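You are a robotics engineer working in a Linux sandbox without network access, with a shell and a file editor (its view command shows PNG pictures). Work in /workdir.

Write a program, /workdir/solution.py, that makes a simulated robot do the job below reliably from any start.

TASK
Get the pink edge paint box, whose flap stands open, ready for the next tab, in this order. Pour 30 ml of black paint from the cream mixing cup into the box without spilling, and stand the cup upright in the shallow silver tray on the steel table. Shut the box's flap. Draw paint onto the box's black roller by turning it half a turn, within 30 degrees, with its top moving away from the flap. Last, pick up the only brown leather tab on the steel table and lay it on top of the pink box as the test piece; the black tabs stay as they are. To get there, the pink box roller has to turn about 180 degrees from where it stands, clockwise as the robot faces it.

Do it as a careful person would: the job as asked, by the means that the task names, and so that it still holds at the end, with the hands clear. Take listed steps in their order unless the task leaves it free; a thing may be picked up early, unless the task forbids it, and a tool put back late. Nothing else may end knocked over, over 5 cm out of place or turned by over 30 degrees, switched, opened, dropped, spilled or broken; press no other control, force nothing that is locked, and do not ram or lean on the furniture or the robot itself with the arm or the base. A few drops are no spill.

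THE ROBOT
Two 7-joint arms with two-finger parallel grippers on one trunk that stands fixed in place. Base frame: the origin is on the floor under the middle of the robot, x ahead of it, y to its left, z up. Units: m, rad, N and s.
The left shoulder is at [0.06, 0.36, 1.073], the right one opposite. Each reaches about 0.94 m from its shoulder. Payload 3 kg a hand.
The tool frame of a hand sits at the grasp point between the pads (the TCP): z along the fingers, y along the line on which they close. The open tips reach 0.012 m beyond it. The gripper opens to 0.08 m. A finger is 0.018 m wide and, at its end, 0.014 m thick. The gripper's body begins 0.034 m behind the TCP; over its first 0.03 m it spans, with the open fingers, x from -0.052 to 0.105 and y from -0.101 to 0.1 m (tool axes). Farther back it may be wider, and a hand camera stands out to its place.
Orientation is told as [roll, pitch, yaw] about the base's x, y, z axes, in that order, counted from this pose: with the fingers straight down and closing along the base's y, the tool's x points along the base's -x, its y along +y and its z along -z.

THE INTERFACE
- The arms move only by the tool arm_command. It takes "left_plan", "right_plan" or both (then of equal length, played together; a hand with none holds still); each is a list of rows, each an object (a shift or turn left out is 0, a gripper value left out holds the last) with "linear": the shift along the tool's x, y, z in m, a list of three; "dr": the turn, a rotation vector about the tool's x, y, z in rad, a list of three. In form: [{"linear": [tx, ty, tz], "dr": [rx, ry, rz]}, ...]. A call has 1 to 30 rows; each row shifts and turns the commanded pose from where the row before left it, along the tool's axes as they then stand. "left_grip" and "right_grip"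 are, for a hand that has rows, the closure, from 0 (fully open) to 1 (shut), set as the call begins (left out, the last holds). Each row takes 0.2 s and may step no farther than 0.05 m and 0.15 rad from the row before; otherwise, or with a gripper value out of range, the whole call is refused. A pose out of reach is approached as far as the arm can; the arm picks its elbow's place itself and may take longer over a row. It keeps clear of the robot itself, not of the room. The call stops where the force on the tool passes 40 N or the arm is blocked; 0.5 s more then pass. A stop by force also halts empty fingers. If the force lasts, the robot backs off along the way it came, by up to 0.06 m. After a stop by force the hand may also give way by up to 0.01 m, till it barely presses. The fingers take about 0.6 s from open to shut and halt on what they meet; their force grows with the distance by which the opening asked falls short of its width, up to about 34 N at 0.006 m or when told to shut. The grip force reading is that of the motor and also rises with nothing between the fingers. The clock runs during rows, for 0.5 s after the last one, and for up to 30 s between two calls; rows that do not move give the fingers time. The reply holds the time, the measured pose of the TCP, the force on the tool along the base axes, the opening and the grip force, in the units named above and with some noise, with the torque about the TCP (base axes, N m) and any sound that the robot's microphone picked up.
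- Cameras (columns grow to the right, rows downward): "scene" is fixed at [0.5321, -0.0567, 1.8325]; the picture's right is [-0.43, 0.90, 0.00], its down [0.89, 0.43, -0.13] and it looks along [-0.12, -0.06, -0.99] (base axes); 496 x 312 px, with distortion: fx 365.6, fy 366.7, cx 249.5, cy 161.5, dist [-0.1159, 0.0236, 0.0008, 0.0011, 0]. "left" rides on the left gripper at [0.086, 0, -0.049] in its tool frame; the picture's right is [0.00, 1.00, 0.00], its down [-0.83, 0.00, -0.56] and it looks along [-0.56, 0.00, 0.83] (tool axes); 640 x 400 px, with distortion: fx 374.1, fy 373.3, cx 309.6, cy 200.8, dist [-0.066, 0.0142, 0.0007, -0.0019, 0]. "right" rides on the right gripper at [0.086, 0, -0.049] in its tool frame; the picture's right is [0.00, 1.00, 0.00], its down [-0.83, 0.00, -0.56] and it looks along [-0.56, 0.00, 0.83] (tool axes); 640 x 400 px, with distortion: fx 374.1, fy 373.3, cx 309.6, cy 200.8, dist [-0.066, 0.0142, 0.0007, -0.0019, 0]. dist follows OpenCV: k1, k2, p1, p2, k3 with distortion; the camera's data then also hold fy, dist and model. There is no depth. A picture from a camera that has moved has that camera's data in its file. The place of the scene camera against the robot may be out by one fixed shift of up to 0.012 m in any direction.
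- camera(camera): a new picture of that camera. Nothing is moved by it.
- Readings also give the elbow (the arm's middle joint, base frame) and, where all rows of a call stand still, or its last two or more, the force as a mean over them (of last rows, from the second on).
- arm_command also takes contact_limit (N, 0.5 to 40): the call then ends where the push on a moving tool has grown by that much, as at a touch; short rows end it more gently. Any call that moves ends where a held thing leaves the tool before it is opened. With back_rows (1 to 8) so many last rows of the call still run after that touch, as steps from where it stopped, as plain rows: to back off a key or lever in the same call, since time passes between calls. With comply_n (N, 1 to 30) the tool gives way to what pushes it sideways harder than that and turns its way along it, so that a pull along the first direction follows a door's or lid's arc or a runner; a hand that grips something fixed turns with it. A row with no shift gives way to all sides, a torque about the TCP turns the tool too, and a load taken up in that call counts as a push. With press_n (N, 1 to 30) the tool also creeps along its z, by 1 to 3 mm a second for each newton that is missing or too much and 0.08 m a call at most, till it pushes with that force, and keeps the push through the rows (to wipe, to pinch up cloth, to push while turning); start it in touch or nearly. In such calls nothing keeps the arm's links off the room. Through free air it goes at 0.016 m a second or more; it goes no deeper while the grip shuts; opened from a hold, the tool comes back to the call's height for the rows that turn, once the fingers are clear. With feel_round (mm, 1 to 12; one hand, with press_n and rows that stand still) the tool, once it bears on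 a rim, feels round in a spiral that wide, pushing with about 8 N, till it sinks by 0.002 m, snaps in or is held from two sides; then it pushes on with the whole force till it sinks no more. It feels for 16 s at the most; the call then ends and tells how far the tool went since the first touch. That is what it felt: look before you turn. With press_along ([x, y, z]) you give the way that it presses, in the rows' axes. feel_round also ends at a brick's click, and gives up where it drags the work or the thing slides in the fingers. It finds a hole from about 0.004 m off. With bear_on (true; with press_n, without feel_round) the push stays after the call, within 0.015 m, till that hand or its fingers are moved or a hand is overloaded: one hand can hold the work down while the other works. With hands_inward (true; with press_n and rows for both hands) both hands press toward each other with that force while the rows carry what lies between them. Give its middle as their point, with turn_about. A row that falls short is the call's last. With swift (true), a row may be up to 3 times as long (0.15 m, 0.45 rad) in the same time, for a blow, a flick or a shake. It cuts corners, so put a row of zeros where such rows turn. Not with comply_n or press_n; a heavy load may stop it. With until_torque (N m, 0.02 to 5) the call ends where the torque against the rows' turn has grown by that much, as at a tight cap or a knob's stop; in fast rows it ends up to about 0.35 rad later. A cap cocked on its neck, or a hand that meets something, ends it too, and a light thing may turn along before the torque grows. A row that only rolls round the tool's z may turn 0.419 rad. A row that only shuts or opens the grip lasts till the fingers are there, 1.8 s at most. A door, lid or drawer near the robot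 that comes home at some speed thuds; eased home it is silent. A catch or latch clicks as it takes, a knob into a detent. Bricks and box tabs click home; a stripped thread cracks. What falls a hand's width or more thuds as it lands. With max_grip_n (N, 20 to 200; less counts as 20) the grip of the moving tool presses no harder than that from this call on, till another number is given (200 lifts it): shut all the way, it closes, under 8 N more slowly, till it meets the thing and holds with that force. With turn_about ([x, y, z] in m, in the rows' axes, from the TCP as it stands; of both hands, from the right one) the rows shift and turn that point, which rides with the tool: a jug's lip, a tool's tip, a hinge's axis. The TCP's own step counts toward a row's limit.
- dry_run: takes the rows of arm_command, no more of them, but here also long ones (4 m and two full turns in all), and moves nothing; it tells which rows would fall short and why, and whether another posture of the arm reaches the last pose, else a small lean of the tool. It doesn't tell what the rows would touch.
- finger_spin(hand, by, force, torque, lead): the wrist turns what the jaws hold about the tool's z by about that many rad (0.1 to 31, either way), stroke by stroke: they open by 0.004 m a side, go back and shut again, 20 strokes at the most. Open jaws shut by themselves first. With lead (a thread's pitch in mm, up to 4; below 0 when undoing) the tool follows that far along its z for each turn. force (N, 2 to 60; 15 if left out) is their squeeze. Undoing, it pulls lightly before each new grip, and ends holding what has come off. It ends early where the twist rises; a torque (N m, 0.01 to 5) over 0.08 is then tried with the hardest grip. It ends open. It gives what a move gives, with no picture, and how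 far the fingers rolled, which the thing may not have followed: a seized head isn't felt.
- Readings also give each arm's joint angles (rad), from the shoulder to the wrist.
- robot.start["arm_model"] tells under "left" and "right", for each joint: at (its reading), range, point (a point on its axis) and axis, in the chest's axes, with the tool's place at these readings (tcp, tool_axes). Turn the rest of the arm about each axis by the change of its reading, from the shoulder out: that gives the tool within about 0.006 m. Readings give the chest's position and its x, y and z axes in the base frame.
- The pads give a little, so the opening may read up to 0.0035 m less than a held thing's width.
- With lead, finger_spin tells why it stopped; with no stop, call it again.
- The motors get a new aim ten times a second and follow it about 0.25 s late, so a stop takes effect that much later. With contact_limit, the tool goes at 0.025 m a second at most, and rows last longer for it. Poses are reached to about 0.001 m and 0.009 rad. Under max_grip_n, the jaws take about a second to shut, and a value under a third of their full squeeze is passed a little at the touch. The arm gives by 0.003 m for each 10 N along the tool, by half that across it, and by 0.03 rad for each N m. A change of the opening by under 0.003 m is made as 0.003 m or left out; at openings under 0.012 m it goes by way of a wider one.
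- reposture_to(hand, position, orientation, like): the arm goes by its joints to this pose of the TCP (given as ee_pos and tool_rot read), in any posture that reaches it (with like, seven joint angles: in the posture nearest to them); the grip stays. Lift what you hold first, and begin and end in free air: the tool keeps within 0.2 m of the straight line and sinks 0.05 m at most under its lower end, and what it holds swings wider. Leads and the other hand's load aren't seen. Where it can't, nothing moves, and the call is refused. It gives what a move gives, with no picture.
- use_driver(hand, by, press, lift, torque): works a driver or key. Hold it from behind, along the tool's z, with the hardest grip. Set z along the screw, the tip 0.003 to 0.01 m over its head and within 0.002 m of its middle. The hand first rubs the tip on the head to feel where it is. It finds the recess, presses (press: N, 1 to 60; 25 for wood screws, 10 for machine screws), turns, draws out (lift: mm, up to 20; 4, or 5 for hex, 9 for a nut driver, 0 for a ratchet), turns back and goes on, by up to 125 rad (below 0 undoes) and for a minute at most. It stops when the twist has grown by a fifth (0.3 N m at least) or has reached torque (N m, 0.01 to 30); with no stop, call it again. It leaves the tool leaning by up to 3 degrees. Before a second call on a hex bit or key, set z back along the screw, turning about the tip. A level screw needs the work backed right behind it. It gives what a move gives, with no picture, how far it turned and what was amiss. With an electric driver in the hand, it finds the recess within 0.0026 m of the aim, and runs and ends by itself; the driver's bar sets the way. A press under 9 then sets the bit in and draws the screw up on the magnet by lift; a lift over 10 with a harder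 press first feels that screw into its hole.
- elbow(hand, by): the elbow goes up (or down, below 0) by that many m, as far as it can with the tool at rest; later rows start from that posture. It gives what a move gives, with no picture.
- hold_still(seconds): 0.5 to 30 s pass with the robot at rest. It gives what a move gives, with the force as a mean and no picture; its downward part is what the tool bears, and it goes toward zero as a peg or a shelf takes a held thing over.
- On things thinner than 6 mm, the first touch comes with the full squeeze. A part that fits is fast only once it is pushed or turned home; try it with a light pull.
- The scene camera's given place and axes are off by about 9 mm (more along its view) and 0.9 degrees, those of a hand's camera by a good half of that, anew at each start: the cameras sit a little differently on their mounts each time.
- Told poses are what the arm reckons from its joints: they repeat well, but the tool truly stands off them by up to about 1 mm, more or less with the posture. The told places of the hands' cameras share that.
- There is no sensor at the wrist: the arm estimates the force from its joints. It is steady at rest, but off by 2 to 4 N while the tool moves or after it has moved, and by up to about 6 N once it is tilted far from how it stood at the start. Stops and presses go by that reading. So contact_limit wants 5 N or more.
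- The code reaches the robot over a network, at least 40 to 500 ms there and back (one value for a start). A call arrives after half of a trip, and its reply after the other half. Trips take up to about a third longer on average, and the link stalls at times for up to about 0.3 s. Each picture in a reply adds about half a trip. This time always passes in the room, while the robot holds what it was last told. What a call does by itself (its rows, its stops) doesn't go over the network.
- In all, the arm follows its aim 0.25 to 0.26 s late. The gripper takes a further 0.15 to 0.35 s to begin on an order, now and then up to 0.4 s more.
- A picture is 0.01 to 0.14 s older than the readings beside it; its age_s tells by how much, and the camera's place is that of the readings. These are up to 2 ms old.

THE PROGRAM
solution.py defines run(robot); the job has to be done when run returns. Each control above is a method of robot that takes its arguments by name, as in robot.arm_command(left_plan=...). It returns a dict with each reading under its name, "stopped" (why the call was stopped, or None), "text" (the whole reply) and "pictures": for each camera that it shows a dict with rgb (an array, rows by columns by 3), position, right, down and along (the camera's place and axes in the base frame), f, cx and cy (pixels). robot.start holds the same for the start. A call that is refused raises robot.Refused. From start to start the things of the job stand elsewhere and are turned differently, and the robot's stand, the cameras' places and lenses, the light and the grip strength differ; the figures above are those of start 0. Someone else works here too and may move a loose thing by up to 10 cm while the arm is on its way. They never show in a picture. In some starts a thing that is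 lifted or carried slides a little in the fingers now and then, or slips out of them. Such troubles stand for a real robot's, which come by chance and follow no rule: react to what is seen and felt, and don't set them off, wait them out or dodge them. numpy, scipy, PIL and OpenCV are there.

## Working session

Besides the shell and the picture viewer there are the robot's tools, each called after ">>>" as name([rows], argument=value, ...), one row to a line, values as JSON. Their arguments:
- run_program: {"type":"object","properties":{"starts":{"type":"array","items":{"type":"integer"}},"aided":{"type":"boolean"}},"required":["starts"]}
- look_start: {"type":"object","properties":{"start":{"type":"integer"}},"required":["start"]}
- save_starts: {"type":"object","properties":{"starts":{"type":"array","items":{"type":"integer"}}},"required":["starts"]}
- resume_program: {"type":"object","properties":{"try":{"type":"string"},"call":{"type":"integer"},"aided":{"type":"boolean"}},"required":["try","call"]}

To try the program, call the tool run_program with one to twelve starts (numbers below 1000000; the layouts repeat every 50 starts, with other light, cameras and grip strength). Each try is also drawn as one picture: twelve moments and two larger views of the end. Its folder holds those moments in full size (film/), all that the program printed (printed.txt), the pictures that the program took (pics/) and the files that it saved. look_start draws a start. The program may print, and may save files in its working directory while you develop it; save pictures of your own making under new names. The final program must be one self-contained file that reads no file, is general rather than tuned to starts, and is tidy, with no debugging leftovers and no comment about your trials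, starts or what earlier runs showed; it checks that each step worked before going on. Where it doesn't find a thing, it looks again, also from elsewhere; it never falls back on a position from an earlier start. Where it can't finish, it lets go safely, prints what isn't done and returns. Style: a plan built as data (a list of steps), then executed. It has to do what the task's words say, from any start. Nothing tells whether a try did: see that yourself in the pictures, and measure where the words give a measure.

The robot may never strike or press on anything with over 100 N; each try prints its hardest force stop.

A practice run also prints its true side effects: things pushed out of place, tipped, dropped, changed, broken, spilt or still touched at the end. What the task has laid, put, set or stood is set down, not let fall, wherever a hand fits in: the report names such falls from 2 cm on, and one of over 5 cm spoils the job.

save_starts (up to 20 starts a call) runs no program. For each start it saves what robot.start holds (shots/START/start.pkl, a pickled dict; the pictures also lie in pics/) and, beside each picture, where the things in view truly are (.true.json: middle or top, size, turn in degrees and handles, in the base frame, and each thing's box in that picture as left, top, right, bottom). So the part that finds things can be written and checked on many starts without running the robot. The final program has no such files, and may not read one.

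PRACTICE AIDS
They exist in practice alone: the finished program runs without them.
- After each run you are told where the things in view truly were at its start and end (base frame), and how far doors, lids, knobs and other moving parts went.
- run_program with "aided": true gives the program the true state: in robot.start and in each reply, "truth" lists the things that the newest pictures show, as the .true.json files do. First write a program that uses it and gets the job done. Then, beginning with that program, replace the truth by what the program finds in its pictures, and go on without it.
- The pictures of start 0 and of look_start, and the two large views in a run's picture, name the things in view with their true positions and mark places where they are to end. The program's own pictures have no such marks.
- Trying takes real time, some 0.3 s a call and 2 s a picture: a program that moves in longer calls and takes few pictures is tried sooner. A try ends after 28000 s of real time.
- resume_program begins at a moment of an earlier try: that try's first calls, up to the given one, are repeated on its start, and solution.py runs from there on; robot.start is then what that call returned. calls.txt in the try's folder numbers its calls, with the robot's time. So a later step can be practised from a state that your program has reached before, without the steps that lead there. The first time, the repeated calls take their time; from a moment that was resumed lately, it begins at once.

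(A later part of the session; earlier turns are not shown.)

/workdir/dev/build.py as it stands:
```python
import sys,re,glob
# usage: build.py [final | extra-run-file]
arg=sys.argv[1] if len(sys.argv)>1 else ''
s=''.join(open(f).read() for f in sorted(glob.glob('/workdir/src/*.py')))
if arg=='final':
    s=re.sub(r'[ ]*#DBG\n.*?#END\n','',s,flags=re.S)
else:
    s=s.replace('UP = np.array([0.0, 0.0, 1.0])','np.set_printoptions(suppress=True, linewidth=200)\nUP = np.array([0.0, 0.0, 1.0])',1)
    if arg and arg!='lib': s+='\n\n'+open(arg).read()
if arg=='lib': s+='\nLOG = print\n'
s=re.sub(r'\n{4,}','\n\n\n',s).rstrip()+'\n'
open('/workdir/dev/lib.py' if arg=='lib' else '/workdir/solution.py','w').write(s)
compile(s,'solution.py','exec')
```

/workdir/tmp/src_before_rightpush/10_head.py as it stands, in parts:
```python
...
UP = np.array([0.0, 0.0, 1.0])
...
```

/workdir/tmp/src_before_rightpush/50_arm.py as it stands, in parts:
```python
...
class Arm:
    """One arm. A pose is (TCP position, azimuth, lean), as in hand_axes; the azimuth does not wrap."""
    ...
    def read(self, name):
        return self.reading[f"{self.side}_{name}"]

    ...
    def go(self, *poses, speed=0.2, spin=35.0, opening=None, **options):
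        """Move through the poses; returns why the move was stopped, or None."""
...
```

>>> run_program(starts=[200,201,203,206,210,213,214,216,218,222,229,239])

```text
start 200: the program ran to its end; ended at 211 s after 144 calls; force stops 0; side effects: none; picture: runs/055_start200/film.png
truly, at the start (base frame, m): mixing cup middle [0.584, -0.207, 0.795], turned 48.0 degrees; edge paint box middle [0.41, -0.144, 0.788], turned -95.0 degrees; drying tray middle [0.75, -0.195, 0.758], turned 0.0 degrees; pink paint box flap middle [0.41, -0.145, 0.838], turned to 115.0 degrees (shut 0.0, open 115.0); pink box roller middle [0.408, -0.174, 0.794], turned to 0.0 degrees (shut 0.0, open 360.0); leather tab middle [0.569, 0.092, 0.758], turned 1.0 degrees; leather tab middle [0.566, 0.082, 0.756], turned -33.0 degrees; leather tab middle [0.559, 0.073, 0.757], turned 5.0 degrees; leather tab middle [0.549, 0.126, 0.751], turned -45.0 degrees; leather tab middle [0.532, 0.08, 0.754], turned 33.0 degrees; leather tab middle [0.595, 0.08, 0.758], turned -39.0 degrees; wiping rag middle [0.486, 0.193, 0.76], its own corners [[0.407, 0.237, 0.759], [0.412, 0.141, 0.762], [0.56, 0.12, 0.757], [0.552, 0.213, 0.76]], 39% lying open; leather tab middle [0.558, 0.051, 0.758], turned -36.0 degrees; leather tab middle [0.576, 0.097, 0.753], turned 3.0 degrees; leather tab middle [0.52, 0.075, 0.752], turned 75.0 degrees; leather tab middle [0.558, 0.079, 0.752], turned 15.0 degrees
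truly, at the end (base frame, m): mixing cup middle [0.724, -0.209, 0.797], turned 57.0 degrees; edge paint box middle [0.411, -0.144, 0.788], turned -95.0 degrees; drying tray middle [0.75, -0.195, 0.758], turned 0.0 degrees; pink paint box flap middle [0.414, -0.103, 0.807], turned to -0.0 degrees (shut 0.0, open 115.0); pink box roller middle [0.408, -0.174, 0.794], turned to 177.9 degrees (shut 0.0, open 360.0); leather tab middle [0.415, -0.119, 0.809], turned 175.0 degrees; wiping rag middle [0.486, 0.193, 0.76], its own corners [[0.407, 0.237, 0.759], [0.412, 0.141, 0.762], [0.56, 0.12, 0.757], [0.552, 0.213, 0.76]], 39% lying open; leather tab middle [0.549, 0.126, 0.751], turned -45.0 degrees; leather tab middle [0.489, 0.078, 0.751], turned -40.0 degrees; leather tab middle [0.569, 0.092, 0.758], turned 1.0 degrees
truly, parts that move: pink paint box flap turns from 0 (shut) to 115 (open) degrees: 115 at the start, -0 to 115 on the way, -0 at the end; pink box roller turns from 0 (shut) to 360 (open) degrees: 0 at the start, 0 to 178.5 on the way, 177.9 at the end
Poured 29.5 ml.
Turned the roller by 175 degrees.
Done.

start 201: the program ran to its end; ended at 188 s after 119 calls; force stops 0; side effects: none; picture: runs/055_start201/film.png
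truly, at the start (base frame, m): mixing cup middle [0.521, -0.254, 0.795], turned 64.0 degrees; edge paint box middle [0.36, -0.194, 0.788], turned -95.0 degrees; drying tray middle [0.921, -0.191, 0.758], turned -2.0 degrees; pink paint box flap middle [0.36, -0.195, 0.838], turned to 115.0 degrees (shut 0.0, open 115.0); pink box roller middle [0.358, -0.224, 0.794], turned to 0.0 degrees (shut 0.0, open 360.0); leather tab middle [0.336, 0.222, 0.751], turned 96.0 degrees; leather tab middle [0.447, 0.014, 0.753], turned -79.0 degrees; leather tab middle [0.478, -0.017, 0.761], turned 74.0 degrees; leather tab middle [0.439, 0.028, 0.751], turned -40.0 degrees; leather tab middle [0.462, -0.042, 0.761], turned -64.0 degrees; leather tab middle [0.37, 0.003, 0.751], turned -68.0 degrees; leather tab middle [0.441, -0.044, 0.758], turned 54.0 degrees; leather tab middle [0.47, 0.025, 0.752], turned 75.0 degrees; leather tab middle [0.482, 0.03, 0.754], turned 33.0 degrees; leather tab middle [0.485, -0.04, 0.763], turned 6.0 degrees; leather tab middle [0.465, 0.002, 0.751], turned -96.0 degrees
truly, at the end (base frame, m): mixing cup middle [0.899, -0.203, 0.797], turned 74.0 degrees; edge paint box middle [0.361, -0.194, 0.788], turned -95.0 degrees; drying tray middle [0.921, -0.191, 0.758], turned -3.0 degrees; pink paint box flap middle [0.364, -0.152, 0.807], turned to -0.0 degrees (shut 0.0, open 115.0); pink box roller middle [0.358, -0.224, 0.794], turned to 179.0 degrees (shut 0.0, open 360.0); leather tab middle [0.363, -0.168, 0.809], turned -4.0 degrees; wiping rag middle [0.436, 0.143, 0.76], its own corners [[0.357, 0.187, 0.759], [0.362, 0.091, 0.762], [0.509, 0.07, 0.757], [0.502, 0.163, 0.76]], 39% lying open
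truly, parts that move: pink paint box flap turns from 0 (shut) to 115 (open) degrees: 115 at the start, -0 to 115 on the way, -0 at the end; pink box roller turns from 0 (shut) to 360 (open) degrees: 0 at the start, 0 to 179.8 on the way, 179 at the end
Poured 29.9 ml.
Turned the roller by 177 degrees.
Done.

start 203: the program ran to its end; ended at 234 s after 146 calls; force stops 0; side effects: none; picture: runs/055_start203/film.png
truly, at the start (base frame, m): mixing cup middle [0.719, -0.224, 0.795], turned -3.0 degrees; edge paint box middle [0.36, -0.194, 0.788], turned -95.0 degrees; drying tray middle [0.892, -0.215, 0.758], turned 80.0 degrees; pink paint box flap middle [0.36, -0.195, 0.838], turned to 115.0 degrees (shut 0.0, open 115.0); pink box roller middle [0.358, -0.224, 0.794], turned to 0.0 degrees (shut 0.0, open 360.0); leather tab middle [0.378, 0.256, 0.751], turned -174.0 degrees; round bamboo stand middle [0.374, -0.198, 0.759], turned -90.0 degrees; wiping rag middle [0.436, 0.143, 0.76], its own corners [[0.357, 0.187, 0.759], [0.362, 0.091, 0.762], [0.51, 0.07, 0.757], [0.502, 0.163, 0.76]], 39% lying open; leather tab middle [0.439, 0.028, 0.751], turned -40.0 degrees; leather tab middle [0.447, 0.014, 0.753], turned -79.0 degrees; leather tab middle [0.47, 0.025, 0.752], turned 75.0 degrees; leather tab middle [0.478, -0.017, 0.761], turned 74.0 degrees; leather tab middle [0.37, 0.003, 0.751], turned -68.0 degrees; leather tab middle [0.482, 0.03, 0.754], turned 33.0 degrees; leather tab middle [0.346, 0.014, 0.751], turned -66.0 degrees; leather tab middle [0.462, -0.042, 0.761], turned -64.0 degrees
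truly, at the end (base frame, m): mixing cup middle [0.876, -0.237, 0.797], turned 4.0 degrees; edge paint box middle [0.361, -0.194, 0.788], turned -95.0 degrees; drying tray middle [0.892, -0.215, 0.758], turned 80.0 degrees; pink paint box flap middle [0.364, -0.153, 0.807], turned to -0.0 degrees (shut 0.0, open 115.0); pink box roller middle [0.358, -0.224, 0.794], turned to 173.9 degrees (shut 0.0, open 360.0); leather tab middle [0.362, -0.167, 0.809], turned 176.0 degrees; wiping rag middle [0.436, 0.143, 0.76], its own corners [[0.357, 0.187, 0.759], [0.362, 0.091, 0.762], [0.51, 0.07, 0.757], [0.502, 0.163, 0.76]], 39% lying open
truly, parts that move: pink paint box flap turns from 0 (shut) to 115 (open) degrees: 115 at the start, -0 to 115 on the way, -0 at the end; pink box roller turns from 0 (shut) to 360 (open) degrees: 0 at the start, -0.7 to 174.4 on the way, 173.9 at the end
Poured 30.4 ml.
Turned the roller by 176 degrees.
Done.

start 206: the program ran to its end; ended at 230 s after 137 calls; force stops 0; side effects: none; picture: runs/055_start206/film.png
truly, at the start (base frame, m): mixing cup middle [0.44, -0.13, 0.795], turned -90.0 degrees; edge paint box middle [0.26, -0.094, 0.788], turned -95.0 degrees; drying tray middle [0.81, -0.133, 0.758], turned 1.0 degrees; pink paint box flap middle [0.26, -0.095, 0.838], turned to 115.0 degrees (shut 0.0, open 115.0); pink box roller middle [0.258, -0.124, 0.794], turned to 0.0 degrees (shut 0.0, open 360.0); leather tab middle [0.278, 0.14, 0.751], turned 106.0 degrees; leather tab middle [0.542, 0.151, 0.759], turned 30.0 degrees; leather tab middle [0.539, 0.119, 0.759], turned -7.0 degrees; leather tab middle [0.539, 0.176, 0.758], turned -51.0 degrees; leather tab middle [0.527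, 0.085, 0.762], turned 18.0 degrees; leather tab middle [0.545, 0.133, 0.757], turned -15.0 degrees; leather tab middle [0.539, 0.089, 0.761], turned 20.0 degrees; leather tab middle [0.552, 0.096, 0.76], turned -21.0 degrees; leather tab middle [0.522, 0.163, 0.756], turned -4.0 degrees; leather tab middle [0.556, 0.152, 0.756], turned -8.0 degrees; leather tab middle [0.556, 0.117, 0.757], turned -5.0 degrees
truly, at the end (base frame, m): mixing cup middle [0.79, -0.145, 0.797], turned -79.0 degrees; edge paint box middle [0.26, -0.094, 0.788], turned -95.0 degrees; drying tray middle [0.81, -0.133, 0.758], turned 1.0 degrees; pink paint box flap middle [0.264, -0.052, 0.807], turned to -0.0 degrees (shut 0.0, open 115.0); leather tab middle [0.264, -0.068, 0.809], turned 174.0 degrees; wiping rag middle [0.336, 0.243, 0.76], its own corners [[0.257, 0.287, 0.759], [0.262, 0.191, 0.762], [0.41, 0.17, 0.757], [0.402, 0.263, 0.76]], 39% lying open; leather tab middle [0.399, 0.176, 0.751], turned -45.0 degrees; leather tab middle [0.539, 0.176, 0.758], turned -51.0 degrees; leather tab middle [0.522, 0.163, 0.756], turned -4.0 degrees; leather tab middle [0.554, 0.187, 0.752], turned -19.0 degrees; leather tab middle [0.419, 0.142, 0.758], turned 1.0 degrees; leather tab middle [0.472, 0.14, 0.758], turned -68.0 degrees; leather tab middle [0.462, 0.14, 0.756], turned 33.0 degrees; leather tab middle [0.494, 0.148, 0.754], turned 14.0 degrees; leather tab middle [0.445, 0.13, 0.758], turned -39.0 degrees; leather tab middle [0.566, 0.174, 0.756], turned -36.0 degrees
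truly, parts that move: pink paint box flap turns from 0 (shut) to 115 (open) degrees: 115 at the start, -0 to 115 on the way, -0 at the end; pink box roller turns from 0 (shut) to 360 (open) degrees: 0 at the start, 0 to 189.1 on the way, 189.1 at the end
Poured 29.5 ml.
Turned the roller by 178 degrees.
Done.

start 210: the program ran to its end; ended at 215 s after 119 calls; force stops 0; side effects: none; picture: runs/055_start210/film.png
truly, at the start (base frame, m): mixing cup middle [0.58, -0.162, 0.795], turned -126.0 degrees; edge paint box middle [0.41, -0.094, 0.788], turned -95.0 degrees; drying tray middle [0.75, -0.145, 0.758], turned 0.0 degrees; pink paint box flap middle [0.41, -0.095, 0.838], turned to 115.0 degrees (shut 0.0, open 115.0); pink box roller middle [0.408, -0.124, 0.794], turned to 0.0 degrees (shut 0.0, open 360.0); leather tab middle [0.402, 0.38, 0.751], turned 20.0 degrees; leather tab middle [0.569, 0.142, 0.758], turned 1.0 degrees; leather tab middle [0.566, 0.132, 0.756], turned -33.0 degrees; leather tab middle [0.559, 0.123, 0.757], turned 5.0 degrees; leather tab middle [0.595, 0.13, 0.758], turned -39.0 degrees; leather tab middle [0.549, 0.176, 0.751], turned -45.0 degrees; leather tab middle [0.576, 0.147, 0.753], turned 3.0 degrees; leather tab middle [0.532, 0.13, 0.754], turned 33.0 degrees; leather tab middle [0.558, 0.101, 0.758], turned -36.0 degrees; leather tab middle [0.558, 0.129, 0.752], turned 15.0 degrees; leather tab middle [0.564, 0.105, 0.757], turned 11.0 degrees
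truly, at the end (base frame, m): mixing cup middle [0.73, -0.16, 0.797], turned -117.0 degrees; edge paint box middle [0.41, -0.094, 0.788], turned -95.0 degrees; drying tray middle [0.75, -0.145, 0.758], turned 0.0 degrees; pink paint box flap middle [0.413, -0.053, 0.807], turned to -0.0 degrees (shut 0.0, open 115.0); pink box roller middle [0.408, -0.124, 0.794], turned to 178.6 degrees (shut 0.0, open 360.0); leather tab middle [0.414, -0.068, 0.809], turned -4.0 degrees; wiping rag middle [0.486, 0.243, 0.76], its own corners [[0.407, 0.287, 0.759], [0.412, 0.191, 0.762], [0.56, 0.17, 0.757], [0.552, 0.263, 0.76]], 39% lying open; leather tab middle [0.549, 0.176, 0.751], turned -45.0 degrees; leather tab middle [0.489, 0.128, 0.751], turned -40.0 degrees; leather tab middle [0.569, 0.142, 0.758], turned 1.0 degrees; leather tab middle [0.532, 0.13, 0.754], turned 33.0 degrees; leather tab middle [0.52, 0.125, 0.752], turned 75.0 degrees; leather tab middle [0.497, 0.114, 0.753], turned -79.0 degrees; leather tab middle [0.566, 0.132, 0.756], turned -33.0 degrees; leather tab middle [0.396, 0.114, 0.751], turned -66.0 degrees; leather tab middle [0.559, 0.123, 0.757], turned 5.0 degrees
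truly, parts that move: pink paint box flap turns from 0 (shut) to 115 (open) degrees: 115 at the start, -0 to 115 on the way, -0 at the end; pink box roller turns from 0 (shut) to 360 (open) degrees: 0 at the start, -1.3 to 178.6 on the way, 178.6 at the end
Poured 29.1 ml.
Turned the roller by 176 degrees.
Done.

start 213: the program ran to its end; ended at 274 s after 196 calls; force stops 0; side effects: none; picture: runs/055_start213/film.png
truly, at the start (base frame, m): mixing cup middle [0.593, -0.247, 0.795], turned -131.0 degrees; edge paint box middle [0.41, -0.194, 0.788], turned -95.0 degrees; drying tray middle [0.75, -0.245, 0.758], turned 0.0 degrees; pink paint box flap middle [0.41, -0.195, 0.838], turned to 115.0 degrees (shut 0.0, open 115.0); pink box roller middle [0.408, -0.224, 0.794], turned to 0.0 degrees (shut 0.0, open 360.0); leather tab middle [0.517, 0.247, 0.751], turned -105.0 degrees; leather tab middle [0.528, -0.017, 0.761], turned 74.0 degrees; leather tab middle [0.512, -0.042, 0.761], turned -64.0 degrees; leather tab middle [0.535, -0.04, 0.763], turned 6.0 degrees; leather tab middle [0.491, -0.044, 0.758], turned 54.0 degrees; leather tab middle [0.497, 0.014, 0.753], turned -79.0 degrees; leather tab middle [0.538, -0.025, 0.759], turned -56.0 degrees; leather tab middle [0.529, -0.034, 0.758], turned 43.0 degrees; leather tab middle [0.489, 0.028, 0.751], turned -40.0 degrees; leather tab middle [0.508, -0.048, 0.756], turned 25.0 degrees; leather tab middle [0.52, 0.025, 0.752], turned 75.0 degrees
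truly, at the end (base frame, m): mixing cup middle [0.728, -0.258, 0.797], turned -122.0 degrees; edge paint box middle [0.411, -0.194, 0.788], turned -95.0 degrees; drying tray middle [0.75, -0.245, 0.758], turned 0.0 degrees; pink paint box flap middle [0.414, -0.152, 0.807], turned to -0.0 degrees (shut 0.0, open 115.0); leather tab middle [0.414, -0.167, 0.809], turned 176.0 degrees; wiping rag middle [0.486, 0.143, 0.76], its own corners [[0.407, 0.187, 0.759], [0.412, 0.091, 0.762], [0.56, 0.07, 0.757], [0.552, 0.163, 0.76]], 39% lying open
truly, parts that move: pink paint box flap turns from 0 (shut) to 115 (open) degrees: 115 at the start, -0 to 115 on the way, -0 at the end; pink box roller turns from 0 (shut) to 360 (open) degrees: 0 at the start, 0 to 191.1 on the way, 190.3 at the end
Poured 29.0 ml.
Turned the roller by 181 degrees.
Done.

start 214: the program ran to its end; ended at 315 s after 150 calls; force stops 0; side effects: none; picture: runs/055_start214/film.png
truly, at the start (base frame, m): mixing cup middle [0.59, -0.18, 0.795], turned -90.0 degrees; edge paint box middle [0.41, -0.144, 0.788], turned -95.0 degrees; drying tray middle [0.75, -0.195, 0.758], turned 0.0 degrees; pink paint box flap middle [0.41, -0.145, 0.838], turned to 115.0 degrees (shut 0.0, open 115.0); pink box roller middle [0.408, -0.174, 0.794], turned to 0.0 degrees (shut 0.0, open 360.0); leather tab middle [0.375, 0.105, 0.751], turned 131.0 degrees; leather tab middle [0.512, 0.008, 0.761], turned -64.0 degrees; leather tab middle [0.535, 0.01, 0.763], turned 6.0 degrees; leather tab middle [0.528, 0.033, 0.761], turned 74.0 degrees; leather tab middle [0.491, 0.006, 0.758], turned 54.0 degrees; leather tab middle [0.471, -0.025, 0.76], turned -30.0 degrees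; leather tab middle [0.529, 0.016, 0.758], turned 43.0 degrees; leather tab middle [0.538, 0.025, 0.759], turned -56.0 degrees; leather tab middle [0.508, 0.002, 0.756], turned 25.0 degrees; leather tab middle [0.482, -0.026, 0.758], turned 3.0 degrees; leather tab middle [0.52, -0.019, 0.759], turned 14.0 degrees
truly, at the end (base frame, m): mixing cup middle [0.728, -0.212, 0.797], turned -79.0 degrees; edge paint box middle [0.41, -0.144, 0.788], turned -94.0 degrees; drying tray middle [0.75, -0.195, 0.758], turned 0.0 degrees; pink paint box flap middle [0.413, -0.102, 0.807], turned to -0.0 degrees (shut 0.0, open 115.0); pink box roller middle [0.408, -0.174, 0.794], turned to 185.6 degrees (shut 0.0, open 360.0); leather tab middle [0.413, -0.118, 0.809], turned 176.0 degrees; wiping rag middle [0.486, 0.193, 0.76], its own corners [[0.407, 0.237, 0.759], [0.412, 0.141, 0.762], [0.56, 0.12, 0.757], [0.552, 0.213, 0.76]], 39% lying open; leather tab middle [0.549, 0.126, 0.751], turned -45.0 degrees; leather tab middle [0.489, 0.078, 0.751], turned -40.0 degrees
truly, parts that move: pink paint box flap turns from 0 (shut) to 115 (open) degrees: 115 at the start, -0 to 115 on the way, -0 at the end; pink box roller turns from 0 (shut) to 360 (open) degrees: 0 at the start, 0 to 187.7 on the way, 185.6 at the end
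Poured 29.2 ml.
Turned the roller by 173 degrees.
Done.

start 216: the program ran to its end; ended at 273 s after 147 calls; force stops 0; side effects: none; picture: runs/055_start216/film.png
truly, at the start (base frame, m): mixing cup middle [0.606, -0.215, 0.795], turned 45.0 degrees; edge paint box middle [0.41, -0.144, 0.788], turned -95.0 degrees; drying tray middle [0.92, -0.16, 0.758], turned 123.0 degrees; pink paint box flap middle [0.41, -0.145, 0.838], turned to 115.0 degrees (shut 0.0, open 115.0); pink box roller middle [0.408, -0.174, 0.794], turned to 0.0 degrees (shut 0.0, open 360.0); leather tab middle [0.596, 0.24, 0.751], turned 160.0 degrees; leather tab middle [0.622, 0.09, 0.758], turned -68.0 degrees; leather tab middle [0.595, 0.08, 0.758], turned -39.0 degrees; leather tab middle [0.569, 0.092, 0.758], turned 1.0 degrees; leather tab middle [0.611, 0.09, 0.756], turned 33.0 degrees; leather tab middle [0.566, 0.082, 0.756], turned -33.0 degrees; leather tab middle [0.644, 0.098, 0.754], turned 14.0 degrees; leather tab middle [0.611, 0.06, 0.757], turned 51.0 degrees; leather tab middle [0.612, 0.094, 0.752], turned 7.0 degrees; leather tab middle [0.648, 0.076, 0.756], turned 18.0 degrees; leather tab middle [0.631, 0.084, 0.753], turned -17.0 degrees
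truly, at the end (base frame, m): mixing cup middle [0.898, -0.15, 0.797], turned 54.0 degrees; edge paint box middle [0.411, -0.144, 0.788], turned -95.0 degrees; drying tray middle [0.92, -0.16, 0.758], turned 123.0 degrees; pink paint box flap middle [0.414, -0.103, 0.807], turned to -0.0 degrees (shut 0.0, open 115.0); pink box roller middle [0.408, -0.174, 0.794], turned to 180.6 degrees (shut 0.0, open 360.0); leather tab middle [0.415, -0.117, 0.809], turned -5.0 degrees; wiping rag middle [0.486, 0.193, 0.76], its own corners [[0.407, 0.237, 0.759], [0.412, 0.141, 0.762], [0.56, 0.12, 0.757], [0.553, 0.213, 0.76]], 40% lying open; leather tab middle [0.549, 0.125, 0.751], turned -45.0 degrees; leather tab middle [0.489, 0.078, 0.751], turned -40.0 degrees
truly, parts that move: pink paint box flap turns from 0 (shut) to 115 (open) degrees: 115 at the start, -0 to 115 on the way, -0 at the end; pink box roller turns from 0 (shut) to 360 (open) degrees: 0 at the start, 0 to 182.5 on the way, 180.6 at the end
Poured 29.3 ml.
Turned the roller by 175 degrees.
Done.

start 218: the program ran to its end; ended at 185 s after 115 calls; force stops 0; side effects: none; picture: runs/055_start218/film.png
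truly, at the start (base frame, m): mixing cup middle [0.552, -0.252, 0.795], turned 5.0 degrees; edge paint box middle [0.26, -0.194, 0.788], turned -95.0 degrees; drying tray middle [0.835, -0.236, 0.758], turned 163.0 degrees; pink paint box flap middle [0.26, -0.195, 0.838], turned to 115.0 degrees (shut 0.0, open 115.0); pink box roller middle [0.258, -0.224, 0.794], turned to 0.0 degrees (shut 0.0, open 360.0); leather tab middle [0.279, 0.332, 0.751], turned 95.0 degrees; lid middle [0.82, -0.055, 0.893], turned 180.0 degrees; leather tab middle [0.581, -0.006, 0.761], turned -16.0 degrees; leather tab middle [0.552, -0.004, 0.76], turned -21.0 degrees; leather tab middle [0.539, 0.019, 0.759], turned -7.0 degrees; leather tab middle [0.539, -0.011, 0.761], turned 20.0 degrees; leather tab middle [0.527, -0.015, 0.762], turned 18.0 degrees; leather tab middle [0.561, -0.031, 0.762], turned -12.0 degrees; leather tab middle [0.542, 0.051, 0.759], turned 30.0 degrees; leather tab middle [0.556, 0.017, 0.757], turned -5.0 degrees; leather tab middle [0.545, 0.033, 0.757], turned -15.0 degrees
truly, at the end (base frame, m): mixing cup middle [0.808, -0.241, 0.797], turned 15.0 degrees; edge paint box middle [0.261, -0.194, 0.788], turned -95.0 degrees; drying tray middle [0.835, -0.236, 0.758], turned 163.0 degrees; pink paint box flap middle [0.264, -0.152, 0.807], turned to -0.0 degrees (shut 0.0, open 115.0); pink box roller middle [0.258, -0.224, 0.794], turned to 187.6 degrees (shut 0.0, open 360.0); leather tab middle [0.279, 0.332, 0.751], turned 95.0 degrees; wiping rag middle [0.336, 0.143, 0.76], its own corners [[0.257, 0.187, 0.759], [0.262, 0.091, 0.762], [0.41, 0.07, 0.757], [0.402, 0.163, 0.76]], 39% lying open
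truly, parts that move: pink paint box flap turns from 0 (shut) to 115 (open) degrees: 115 at the start, -0 to 115 on the way, -0 at the end; pink box roller turns from 0 (shut) to 360 (open) degrees: 0 at the start, 0 to 187.6 on the way, 187.6 at the end
Poured 30.8 ml.
Turned the roller by 174 degrees.
Trying to lay the brown tab on the box: the right hand did not get there (out of reach).
Trying to lay the brown tab on the box: it found no way there; nothing moved.
Trying to lay the brown tab on the box: it found no way there; nothing moved.
Trying to lay the brown tab on the box: it found no way there; nothing moved.
Trying to lay the brown tab on the box: it found no way there; nothing moved.
Not done: lay the brown tab on the box.

start 222: the program ran to its end; ended at 260 s after 170 calls; force stops 0; side effects: none; picture: runs/055_start222/film.png
truly, at the start (base frame, m): mixing cup middle [0.581, -0.264, 0.795], turned 76.0 degrees; edge paint box middle [0.41, -0.194, 0.788], turned -95.0 degrees; drying tray middle [0.75, -0.245, 0.758], turned 0.0 degrees; pink paint box flap middle [0.41, -0.195, 0.838], turned to 115.0 degrees (shut 0.0, open 115.0); pink box roller middle [0.408, -0.224, 0.794], turned to 0.0 degrees (shut 0.0, open 360.0); leather tab middle [0.497, 0.257, 0.751], turned -75.0 degrees; wiping rag middle [0.486, 0.143, 0.76], its own corners [[0.407, 0.187, 0.759], [0.412, 0.091, 0.762], [0.56, 0.07, 0.757], [0.552, 0.163, 0.76]], 39% lying open; leather tab middle [0.569, 0.042, 0.758], turned 1.0 degrees; leather tab middle [0.549, 0.076, 0.751], turned -45.0 degrees; leather tab middle [0.566, 0.032, 0.756], turned -33.0 degrees; leather tab middle [0.559, 0.023, 0.757], turned 5.0 degrees; leather tab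 middle [0.595, 0.03, 0.758], turned -39.0 degrees; leather tab middle [0.532, 0.03, 0.754], turned 33.0 degrees; leather tab middle [0.576, 0.047, 0.753], turned 3.0 degrees; leather tab middle [0.558, 0.029, 0.752], turned 15.0 degrees; leather tab middle [0.558, 0.001, 0.758], turned -36.0 degrees
truly, at the end (base frame, m): mixing cup middle [0.724, -0.257, 0.797], turned 80.0 degrees; edge paint box middle [0.411, -0.194, 0.788], turned -95.0 degrees; drying tray middle [0.75, -0.245, 0.758], turned 0.0 degrees; pink paint box flap middle [0.414, -0.152, 0.807], turned to -0.0 degrees (shut 0.0, open 115.0); pink box roller middle [0.408, -0.224, 0.794], turned to 180.5 degrees (shut 0.0, open 360.0); leather tab middle [0.414, -0.167, 0.809], turned 176.0 degrees; wiping rag middle [0.486, 0.143, 0.76], its own corners [[0.407, 0.187, 0.759], [0.412, 0.091, 0.762], [0.56, 0.07, 0.757], [0.552, 0.163, 0.76]], 39% lying open
truly, parts that move: pink paint box flap turns from 0 (shut) to 115 (open) degrees: 115 at the start, -0 to 115 on the way, -0 at the end; pink box roller turns from 0 (shut) to 360 (open) degrees: 0 at the start, 0 to 181.2 on the way, 180.5 at the end
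Poured 29.7 ml.
Turned the roller by 178 degrees.
Done.

start 229: the program ran to its end; ended at 212 s after 130 calls; force stops 0; side effects: none; picture: runs/055_start229/film.png
truly, at the start (base frame, m): mixing cup middle [0.516, -0.187, 0.795], turned 107.0 degrees; edge paint box middle [0.36, -0.144, 0.788], turned -95.0 degrees; drying tray middle [0.7, -0.195, 0.758], turned 0.0 degrees; pink paint box flap middle [0.36, -0.145, 0.838], turned to 115.0 degrees (shut 0.0, open 115.0); pink box roller middle [0.358, -0.174, 0.794], turned to 0.0 degrees (shut 0.0, open 360.0); leather tab middle [0.505, 0.296, 0.751], turned 152.0 degrees; leather tab middle [0.639, 0.127, 0.758], turned -51.0 degrees; leather tab middle [0.642, 0.101, 0.759], turned 30.0 degrees; leather tab middle [0.666, 0.124, 0.756], turned -36.0 degrees; leather tab middle [0.684, 0.121, 0.757], turned -33.0 degrees; leather tab middle [0.622, 0.113, 0.756], turned -4.0 degrees; leather tab middle [0.656, 0.102, 0.756], turned -8.0 degrees; leather tab middle [0.638, 0.125, 0.754], turned -52.0 degrees; leather tab middle [0.627, 0.121, 0.755], turned 25.0 degrees; leather tab middle [0.675, 0.119, 0.754], turned 8.0 degrees; leather tab middle [0.654, 0.137, 0.752], turned -19.0 degrees
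truly, at the end (base frame, m): mixing cup middle [0.675, -0.209, 0.797], turned 116.0 degrees; edge paint box middle [0.361, -0.144, 0.788], turned -95.0 degrees; drying tray middle [0.7, -0.195, 0.758], turned 0.0 degrees; pink paint box flap middle [0.364, -0.103, 0.807], turned to -0.0 degrees (shut 0.0, open 115.0); pink box roller middle [0.358, -0.174, 0.794], turned to 172.3 degrees (shut 0.0, open 360.0); leather tab middle [0.363, -0.118, 0.809], turned -5.0 degrees; wiping rag middle [0.436, 0.193, 0.76], its own corners [[0.357, 0.237, 0.759], [0.362, 0.141, 0.762], [0.51, 0.12, 0.757], [0.502, 0.213, 0.76]], 39% lying open; leather tab middle [0.499, 0.126, 0.751], turned -45.0 degrees; leather tab middle [0.519, 0.092, 0.758], turned 1.0 degrees; leather tab middle [0.482, 0.08, 0.754], turned 33.0 degrees; leather tab middle [0.516, 0.082, 0.756], turned -33.0 degrees; leather tab middle [0.439, 0.078, 0.751], turned -40.0 degrees; leather tab middle [0.47, 0.075, 0.752], turned 75.0 degrees; leather tab middle [0.509, 0.073, 0.757], turned 5.0 degrees
truly, parts that move: pink paint box flap turns from 0 (shut) to 115 (open) degrees: 115 at the start, -0 to 115 on the way, -0 at the end; pink box roller turns from 0 (shut) to 360 (open) degrees: 0 at the start, -0.6 to 172.3 on the way, 172.3 at the end
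Poured 29.4 ml.
Turned the roller by 174 degrees.
Done.

start 239: the program ran to its end; ended at 224 s after 128 calls; force stops 0; side effects: none; picture: runs/055_start239/film.png
truly, at the start (base frame, m): mixing cup middle [0.527, -0.151, 0.795], turned -33.0 degrees; edge paint box middle [0.36, -0.094, 0.788], turned -95.0 degrees; drying tray middle [0.7, -0.145, 0.758], turned 0.0 degrees; pink paint box flap middle [0.36, -0.095, 0.838], turned to 115.0 degrees (shut 0.0, open 115.0); pink box roller middle [0.358, -0.124, 0.794], turned to 0.0 degrees (shut 0.0, open 360.0); leather tab middle [0.325, 0.377, 0.751], turned 84.0 degrees; leather tab middle [0.478, 0.083, 0.761], turned 74.0 degrees; leather tab middle [0.509, 0.123, 0.757], turned 5.0 degrees; leather tab middle [0.508, 0.101, 0.758], turned -36.0 degrees; leather tab middle [0.519, 0.142, 0.758], turned 1.0 degrees; leather tab middle [0.516, 0.132, 0.756], turned -33.0 degrees; leather tab middle [0.514, 0.105, 0.757], turned 11.0 degrees; leather tab middle [0.485, 0.06, 0.763], turned 6.0 degrees; leather tab middle [0.545, 0.13, 0.758], turned -39.0 degrees; leather tab middle [0.488, 0.075, 0.759], turned -56.0 degrees; leather tab middle [0.52, 0.108, 0.755], turned -1.0 degrees
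truly, at the end (base frame, m): mixing cup middle [0.679, -0.158, 0.797], turned -24.0 degrees; edge paint box middle [0.361, -0.094, 0.788], turned -95.0 degrees; drying tray middle [0.7, -0.145, 0.758], turned 0.0 degrees; pink paint box flap middle [0.365, -0.053, 0.807], turned to -0.0 degrees (shut 0.0, open 115.0); pink box roller middle [0.359, -0.124, 0.794], turned to 184.5 degrees (shut 0.0, open 360.0); leather tab middle [0.363, -0.07, 0.809], turned -4.0 degrees; wiping rag middle [0.436, 0.243, 0.76], its own corners [[0.357, 0.287, 0.759], [0.362, 0.191, 0.762], [0.51, 0.17, 0.757], [0.502, 0.263, 0.76]], 39% lying open; leather tab middle [0.499, 0.176, 0.751], turned -45.0 degrees; leather tab middle [0.519, 0.142, 0.758], turned 1.0 degrees; leather tab middle [0.482, 0.13, 0.754], turned 33.0 degrees; leather tab middle [0.516, 0.132, 0.756], turned -33.0 degrees; leather tab middle [0.439, 0.127, 0.751], turned -40.0 degrees; leather tab middle [0.47, 0.125, 0.752], turned 75.0 degrees; leather tab middle [0.509, 0.123, 0.757], turned 5.0 degrees; leather tab middle [0.545, 0.13, 0.758], turned -39.0 degrees; leather tab middle [0.562, 0.14, 0.756], turned 33.0 degrees
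truly, parts that move: pink paint box flap turns from 0 (shut) to 115 (open) degrees: 115 at the start, -0 to 115 on the way, -0 at the end; pink box roller turns from 0 (shut) to 360 (open) degrees: 0 at the start, -0.1 to 184.7 on the way, 184.5 at the end
Poured 29.3 ml.
Turned the roller by 176 degrees.
Done.
```

```bash
cd /workdir; sed -n '/STEP lay/,$p' runs/055_start218/log.txt | cut -c1-200 | head -24; grep -n "" runs/055_start218/calls.txt | tail -28 | cut -d: -f2 | tr '\n' ';'; echo; for d in runs/055_start*; do echo "$(basename $d): $(grep poured $d/log.txt | sed -E 's/ *poured ([0-9.-]+) of ([0-9.]+).*/\1/' | tr '\n' ' ')"; done; for s in 18 118 168; do grep -E "^r .*az 285|^r .*az 360" runs/053_start$s/log.txt | head -3 | cut -c1-170; done
```

```text
STEP lay the brown tab on the box
l t=154.8 [0.3803 0.1618 1.0655] az 170 ln 30.0 err [-0.9 -1.1  1.1] 0.0 F [-0.8, -2.9, 1.0] op 0.0 q [-0.22 -0.25  0.65  2.26  0.25  1.61  0.15] 
  tabs [(0.36, [0.2762, 0.3341], 96), (0.32, [0.2762, 0.3343], 96), (0.26, [0.2762, 0.3342], 96), (0.24, [0.2762, 0.3342], 96)]
l t=157.0 [0.3085 0.3327 0.8704] az 180 ln 20.0 err [ 0.4 -0.4  1.4] 0.2 F [-0.6, -0.4, -0.5] op 0.0 q [-0.37 -0.33  0.53  2.95  0.26  0.85 -0.1 ] 
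  tabs [(0.35, [0.2793, 0.332], 95), (0.34, [0.2794, 0.332], 95), (0.31, [0.2793, 0.332], 95), (0.27, [0.2794, 0.332], 95)]
  tab [0.2793 0.332  0.752 ] 95 
l t=158.0 [0.3086 0.3326 0.95  ] az 180 ln 20.0 err [0.6 0.1 0. ] 0.3 F [-0.2, -2.4, -0.9] op 0.0 q [-0.34 -0.61  0.47  2.89  0.29  1.17 -0.15] 
l t=160.8 [0.33 0.72 1.15] az 200 ln 0.0 err [-0.8  0.   0.6] 0.3 F [0.4, -1.2, -0.2] op 0.0 q [-0.84 -0.34 -0.08  2.23 -0.03  1.26 -0.56] 
r t=167.1 [0.2498 0.332  0.834 ] az 360 ln 0.0 err [53.3  0.8 71.2] 0.1 F [0.6, 1.1, 0.1] op 0.004 q [ 0.65  0.98  0.87  1.33 -0.76  1.17 -1.56] MISS None
r t=169.4 [0.2498 0.332  0.834 ] az 360 ln 0.0 err [18.1  0.9 23.4] 0.1 F [-0.7, -1.1, -0.1] op 0.004 q [ 0.47  1.5   1.48  1.36 -1.48  1.49 -1.32] MISS None
STEP lay the brown tab on the box
l t=174.7 [0.3083 0.3308 0.8704] az 180 ln 20.0 err [ 5.5 81.1 57.8] 5.9 F [-1.4, -3.1, -0.3] op 0.0 q [ 1.03 -1.48 -1.31  2.83 -1.09  1.76  0.81] MISS None
  UNWIND
STEP lay the brown tab on the box
l t=175.5 [0.3083 0.3308 0.8704] az 180 ln 20.0 err [ 5.4 81.1 57.9] 6.1 F [-1.4, -3.0, 0.1] op 0.0 q [ 1.02 -1.48 -1.3   2.83 -1.09  1.76  0.81] MISS None
  UNWIND
STEP lay the brown tab on the box
l t=176.3 [0.3083 0.3308 0.8704] az 180 ln 20.0 err [ 5.4 81.2 57.9] 6.1 F [-1.4, -2.9, -0.1] op 0.0 q [ 1.02 -1.48 -1.3   2.83 -1.09  1.76  0.81] MISS None
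  UNWIND
STEP lay the brown tab on the box
l t=177.1 [0.3083 0.3308 0.8704] az 180 ln 20.0 err [ 5.4 81.2 57.9] 6.1 F [-1.6, -3.0, -0.1] op 0.0 q [ 1.02 -1.48 -1.3   2.83 -1.09  1.76  0.81] MISS None
  UNWIND
r t=177.9 [0.2679 0.3329 0.95  ] az 360 ln 0.0 err [ -0.2   0.2 -91.1] 0.0 F [-0.2, -0.3, 0.9] op 0.004 q [ 0.47  1.5   1.48  1.36 -1.48  1.49 -1.32] MISS None
r t=182.9 [ 0.45 -0.45  1.12] az 360 ln 0.0 err [-2.5 -2.  -0.8] 0.3 F [0.1, -1.0, 1.1] op 0.004 q [-1.76  1.46  2.18  2.32 -1.04  1.92 -2.45] 
84 138.7 s arm_command;85 140.6 s arm_command;86 141.6 s arm_command;87 143.1 s arm_command;88 144.1 s arm_command;89 144.9 s arm_command;90 146.9 s arm_command;91 147.8 s arm_command;92 149.4 s arm_command;93 150.3 s arm_command;94 151.9 s arm_command;95 151.9 s camera;96 154.8 s arm_command;97 154.9 s camera;98 157.0 s arm_command;99 157.0 s camera;100 158.0 s arm_command;101 160.8 s arm_command;102 167.1 s arm_command;103 169.4 s arm_command;104 174.7 s arm_command;105 175.5 s arm_command;106 176.3 s arm_command;107 177.1 s arm_command;108 177.9 s arm_command;109 182.9 s arm_command;110 183.7 s arm_command;111 185.4 s arm_command;
055_start200: 24.48 29.55 
055_start201: 24.87 29.86 
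055_start203: 23.18 30.38 
055_start206: 26.78 29.48 
055_start210: 26.11 29.07 
055_start213: 25.96 29.00 
055_start214: 25.09 29.22 
055_start216: 24.86 29.34 
055_start218: 25.73 30.82 
055_start222: 24.97 28.65 29.69 
055_start229: 27.20 29.45 
055_start239: 21.84 27.74 29.30 
r t=27.7 [ 0.3437 -0.5043  1.1422] az 285 ln -15.0 err [-1.  -0.   0.9] 0.2 F [-0.7, 1.5, -2.6] op 0.0799 q [-0.55 -0.65 -0.03  2.47  0.16  1.51 -2.42] 
r t=55.6 [0.2493 0.3323 0.834 ] az 360 ln 0.0 err [ -0.4   0.2 129.8] 0.3 F [-2.1, 1.2, -1.1] op 0.0036 q [ 0.69  0.83  0.88  1.4  -0.66  1.21 -1.51] MISS None
r t=58.1 [0.2493 0.3323 0.834 ] az 360 ln 0.0 err [ 0.4 -0.3 -1.1] 0.2 F [-1.2, 0.5, 0.6] op 0.0036 q [ 0.48  1.47  1.39  1.39 -1.44  1.41 -1.29] 
r t=30.9 [ 0.3441 -0.5047  1.1422] az 285 ln -15.0 err [-1.3 -0.1  1.2] 0.5 F [-1.6, -0.2, -0.2] op 0.0801 q [-0.66 -0.65  0.06  2.46  0.21  1.52 -2.47] 
r t=60.5 [0.2498 0.3317 0.834 ] az 360 ln 0.0 err [  0.1  -7.3 128.5] 0.7 F [-3.7, -1.7, -0.8] op 0.0038 q [ 0.76  0.74  0.73  1.45 -0.52  1.15 -1.56] MISS None
r t=63.7 [0.2498 0.3317 0.834 ] az 360 ln 0.0 err [-0.5  0.2  0.5] 0.5 F [-1.8, -0.5, -1.6] op 0.0038 q [ 0.52  1.3   1.2   1.41 -1.23  1.26 -1.32] 
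r t=29.5 [ 0.3441 -0.5037  1.1422] az 285 ln -15.0 err [-1.3 -0.2  0.3] 0.4 F [-1.5, -0.5, -1.9] op 0.0799 q [-0.55 -0.65 -0.02  2.47  0.16  1.51 -2.42] 
r t=58.0 [0.2486 0.3323 0.834 ] az 360 ln 0.0 err [  0.8   0.9 127.5] 0.3 F [-0.8, 0.1, -1.9] op 0.0041 q [ 0.68  0.86  0.91  1.39 -0.69  1.22 -1.5 ] MISS None
r t=60.5 [0.2486 0.3323 0.834 ] az 360 ln 0.0 err [ 0.4 -0.2 -0.2] 0.1 F [-0.9, -0.4, -1.1] op 0.0041 q [ 0.48  1.47  1.39  1.39 -1.44  1.42 -1.29] 
```

View /workdir/runs/055_start218/film.png

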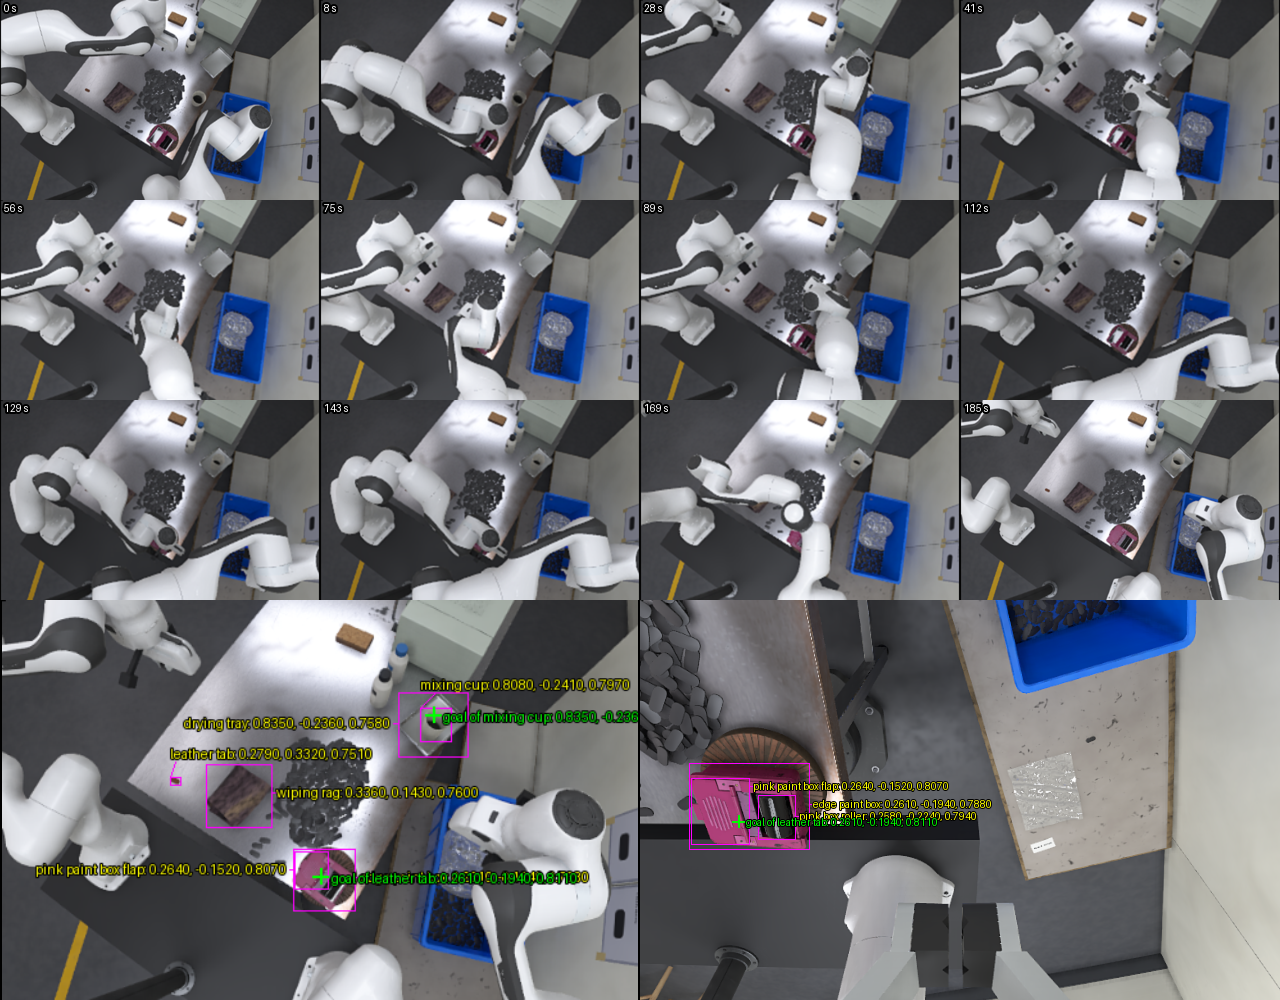

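```bash
cd /workdir; cat > dev/x_why.py <<'E'

def run(robot):
    arm = Arm(robot, "right")
    arm.azimuth = 285.0
    behind = np.array([0.2498, 0.332, 0.764])
    def dry(name, *poses):
        rows = arm.rows(poses, 1.0, 200)
        r = robot.dry_run(right_plan=rows)
        print(name, len(rows), r["text"][:600])
    for az in (360.0, 330.0, 300.0, 270.0):
        dry(f"az {az}", (behind + [0.1, 0, 0.2], az, 0.0), (behind + 0.07 * UP, az, 0.0), (behind, az, 0.0))
    dry("low", (behind + [0.15, -0.1, 0.15], 360.0, 0.0), (behind + [0.1, 0, 0.03], 360.0, 0.0), (behind + 0.03 * UP, 360.0, 0.0), (behind, 360.0, 0.0))
    arm.go((behind + [0.1, 0, 0.2], 360.0, 0.0), (behind + 0.07 * UP, 360.0, 0.0), opening=0.004)
    print(arm.reading["text"][:900])
    for _ in range(3):
        arm.go((behind + 0.07 * UP, 360.0, 0.0))
        print(arm.reading["text"][:400], arm.read("joint angles"), arm.read("ee_pos"))
E
python dev/build.py dev/x_why.py
```

```text
(no output)
```

>>> resume_program(try="055_start218", call=101)

```text
start 218: the program ran to its end; ended at 171 s after 9 calls; force stops 0; side effects: none; picture: runs/056_start218/film.png
truly, at the start (base frame, m): mixing cup middle [0.552, -0.252, 0.795], turned 5.0 degrees; edge paint box middle [0.26, -0.194, 0.788], turned -95.0 degrees; drying tray middle [0.835, -0.236, 0.758], turned 163.0 degrees; pink paint box flap middle [0.26, -0.195, 0.838], turned to 115.0 degrees (shut 0.0, open 115.0); pink box roller middle [0.258, -0.224, 0.794], turned to 0.0 degrees (shut 0.0, open 360.0); leather tab middle [0.279, 0.332, 0.751], turned 95.0 degrees; lid middle [0.82, -0.055, 0.893], turned 180.0 degrees; leather tab middle [0.581, -0.006, 0.761], turned -16.0 degrees; leather tab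 middle [0.552, -0.004, 0.76], turned -21.0 degrees; leather tab middle [0.539, 0.019, 0.759], turned -7.0 degrees; leather tab middle [0.539, -0.011, 0.761], turned 20.0 degrees; leather tab middle [0.527, -0.015, 0.762], turned 18.0 degrees; leather tab middle [0.561, -0.031, 0.762], turned -12.0 degrees; leather tab middle [0.542, 0.051, 0.759], turned 30.0 degrees; leather tab middle [0.556, 0.017, 0.757], turned -5.0 degrees; leather tab middle [0.545, 0.033, 0.757], turned -15.0 degrees
truly, at the end (base frame, m): mixing cup middle [0.808, -0.241, 0.797], turned 15.0 degrees; edge paint box middle [0.261, -0.194, 0.788], turned -95.0 degrees; drying tray middle [0.835, -0.236, 0.758], turned 163.0 degrees; pink paint box flap middle [0.264, -0.152, 0.807], turned to -0.0 degrees (shut 0.0, open 115.0); leather tab middle [0.279, 0.332, 0.751], turned 95.0 degrees; wiping rag middle [0.336, 0.143, 0.76], its own corners [[0.257, 0.187, 0.759], [0.262, 0.091, 0.762], [0.41, 0.07, 0.757], [0.402, 0.163, 0.76]], 39% lying open; leather tab middle [0.246, 0.014, 0.751], turned -66.0 degrees; leather tab middle [0.347, 0.014, 0.753], turned -79.0 degrees; leather tab middle [0.224, 0.007, 0.751], turned -88.0 degrees; leather tab middle [0.27, 0.003, 0.751], turned -68.0 degrees; leather tab middle [0.494, 0.048, 0.754], turned 14.0 degrees; leather tab middle [0.497, 0.048, 0.751], turned 32.0 degrees; leather tab middle [0.527, 0.071, 0.755], turned 25.0 degrees; leather tab middle [0.522, 0.063, 0.756], turned -4.0 degrees; leather tab middle [0.539, 0.077, 0.758], turned -51.0 degrees; leather tab middle [0.538, 0.075, 0.754], turned -52.0 degrees
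truly, parts that move: pink paint box flap turns from 0 (shut) to 115 (open) degrees: 115 at the start, -0 to 115 on the way, -0 at the end; pink box roller turns from 0 (shut) to 360 (open) degrees: 0 at the start, 0 to 187.6 on the way, 187.6 at the end
m and 0.0 rad; no clear posture reaches the last pose from here; it does with the tool turned by [0.0, 0.262, 0.0] rad about the base axes)
low 7 every row is in reach
time: 167.4
left_ee_pos: [0.3297, 0.7193, 1.151]
left_tool_rot: [0.0, 0.002, 0.346]
left_contact_force: [1.0, -1.2, 1.2]
left_ft_torque: [0.0, 0.21, 0.08]
left_opening: 0.0
left_gripper_force: 23.7
left_joint angles: [-0.84, -0.346, -0.077, 2.229, -0.028, 1.258, -0.559]
left_elbow: [0.0349, 0.342, 1.3979]
right_ee_pos: [0.3027, 0.3308, 0.9017]
right_tool_rot: [0.005, 0.004, 3.138]
right_contact_force: [1.3, -0.2, 0.2]
right_ft_torque: [-0.02, 0.08, 0.02]
right_opening: 0.004
right_gripper_force: 0.0
right_joint angles: [0.649, 0.977, 0.867, 1.339, -0.761, 1.171, -1.548]
right_elbow: [0.2542, -0.1329, 1.205]
right hand out of reach, approached as far as the arm can: row 25 (row 25: the arm would meet the other arm; short by 0.022 m and 0.0 rad)
right joints allow a turn about the tool's z of: [0.0, -2.094]
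chest position: [-0.0001, -0.0001, 1.0729]
chest axes: [[1.0, 0.0001, -0.0001], [-0
time: 169.4
left_ee_pos: [0.3296, 0.7194, 1.1509]
left_tool_rot: [0.0, 0.002, 0.346]
left_contact_force: [1.0, -1.2, 1.1]
left_ft_torque: [-0.03, 0.16, 0.12]
left_opening: 0.0
left_gripper_force: 23.9
left_joint angles: [-0.84, -0.346, -0.079, 2.229, -0.028, 1.258, -0.559]
left_elbow: [0.0349, 0.342, 1.3979]
right_ee_pos: [0.2677, 0.3321, 0.8565]
right_tool_rot: [0.0, 0.0, -3.138]
right_contact_fo [0.476, 1.426, 1.391, 1.367, -1.391, 1.426, -1.33] [0.2677, 0.3321, 0.8565]
time: 170.2
left_ee_pos: [0.3297, 0.7194, 1.1509]
left_tool_rot: [0.0, 0.002, 0.346]
left_contact_force: [1.0, -1.1, 1.2]
left_ft_torque: [-0.05, 0.17, 0.1]
left_opening: 0.0
left_gripper_force: 23.9
left_joint angles: [-0.84, -0.346, -0.077, 2.229, -0.028, 1.258, -0.559]
left_elbow: [0.0349, 0.342, 1.3979]
right_ee_pos: [0.2676, 0.3322, 0.8567]
right_tool_rot: [0.0, 0.0, -3.138]
right_contact_for [0.476, 1.424, 1.391, 1.365, -1.389, 1.426, -1.33] [0.2676, 0.3322, 0.8567]
time: 170.9
left_ee_pos: [0.3297, 0.7194, 1.1509]
left_tool_rot: [0.0, 0.002, 0.346]
left_contact_force: [0.8, -1.2, 1.2]
left_ft_torque: [-0.03, 0.17, 0.11]
left_opening: 0.0
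left_gripper_force: 23.6
left_joint angles: [-0.84, -0.346, -0.077, 2.229, -0.028, 1.258, -0.559]
left_elbow: [0.0349, 0.342, 1.3979]
right_ee_pos: [0.2675, 0.3322, 0.8567]
right_tool_rot: [0.0, 0.0, -3.138]
right_contact_fo [0.476, 1.424, 1.391, 1.365, -1.389, 1.426, -1.33] [0.2675, 0.3322, 0.8567]
```

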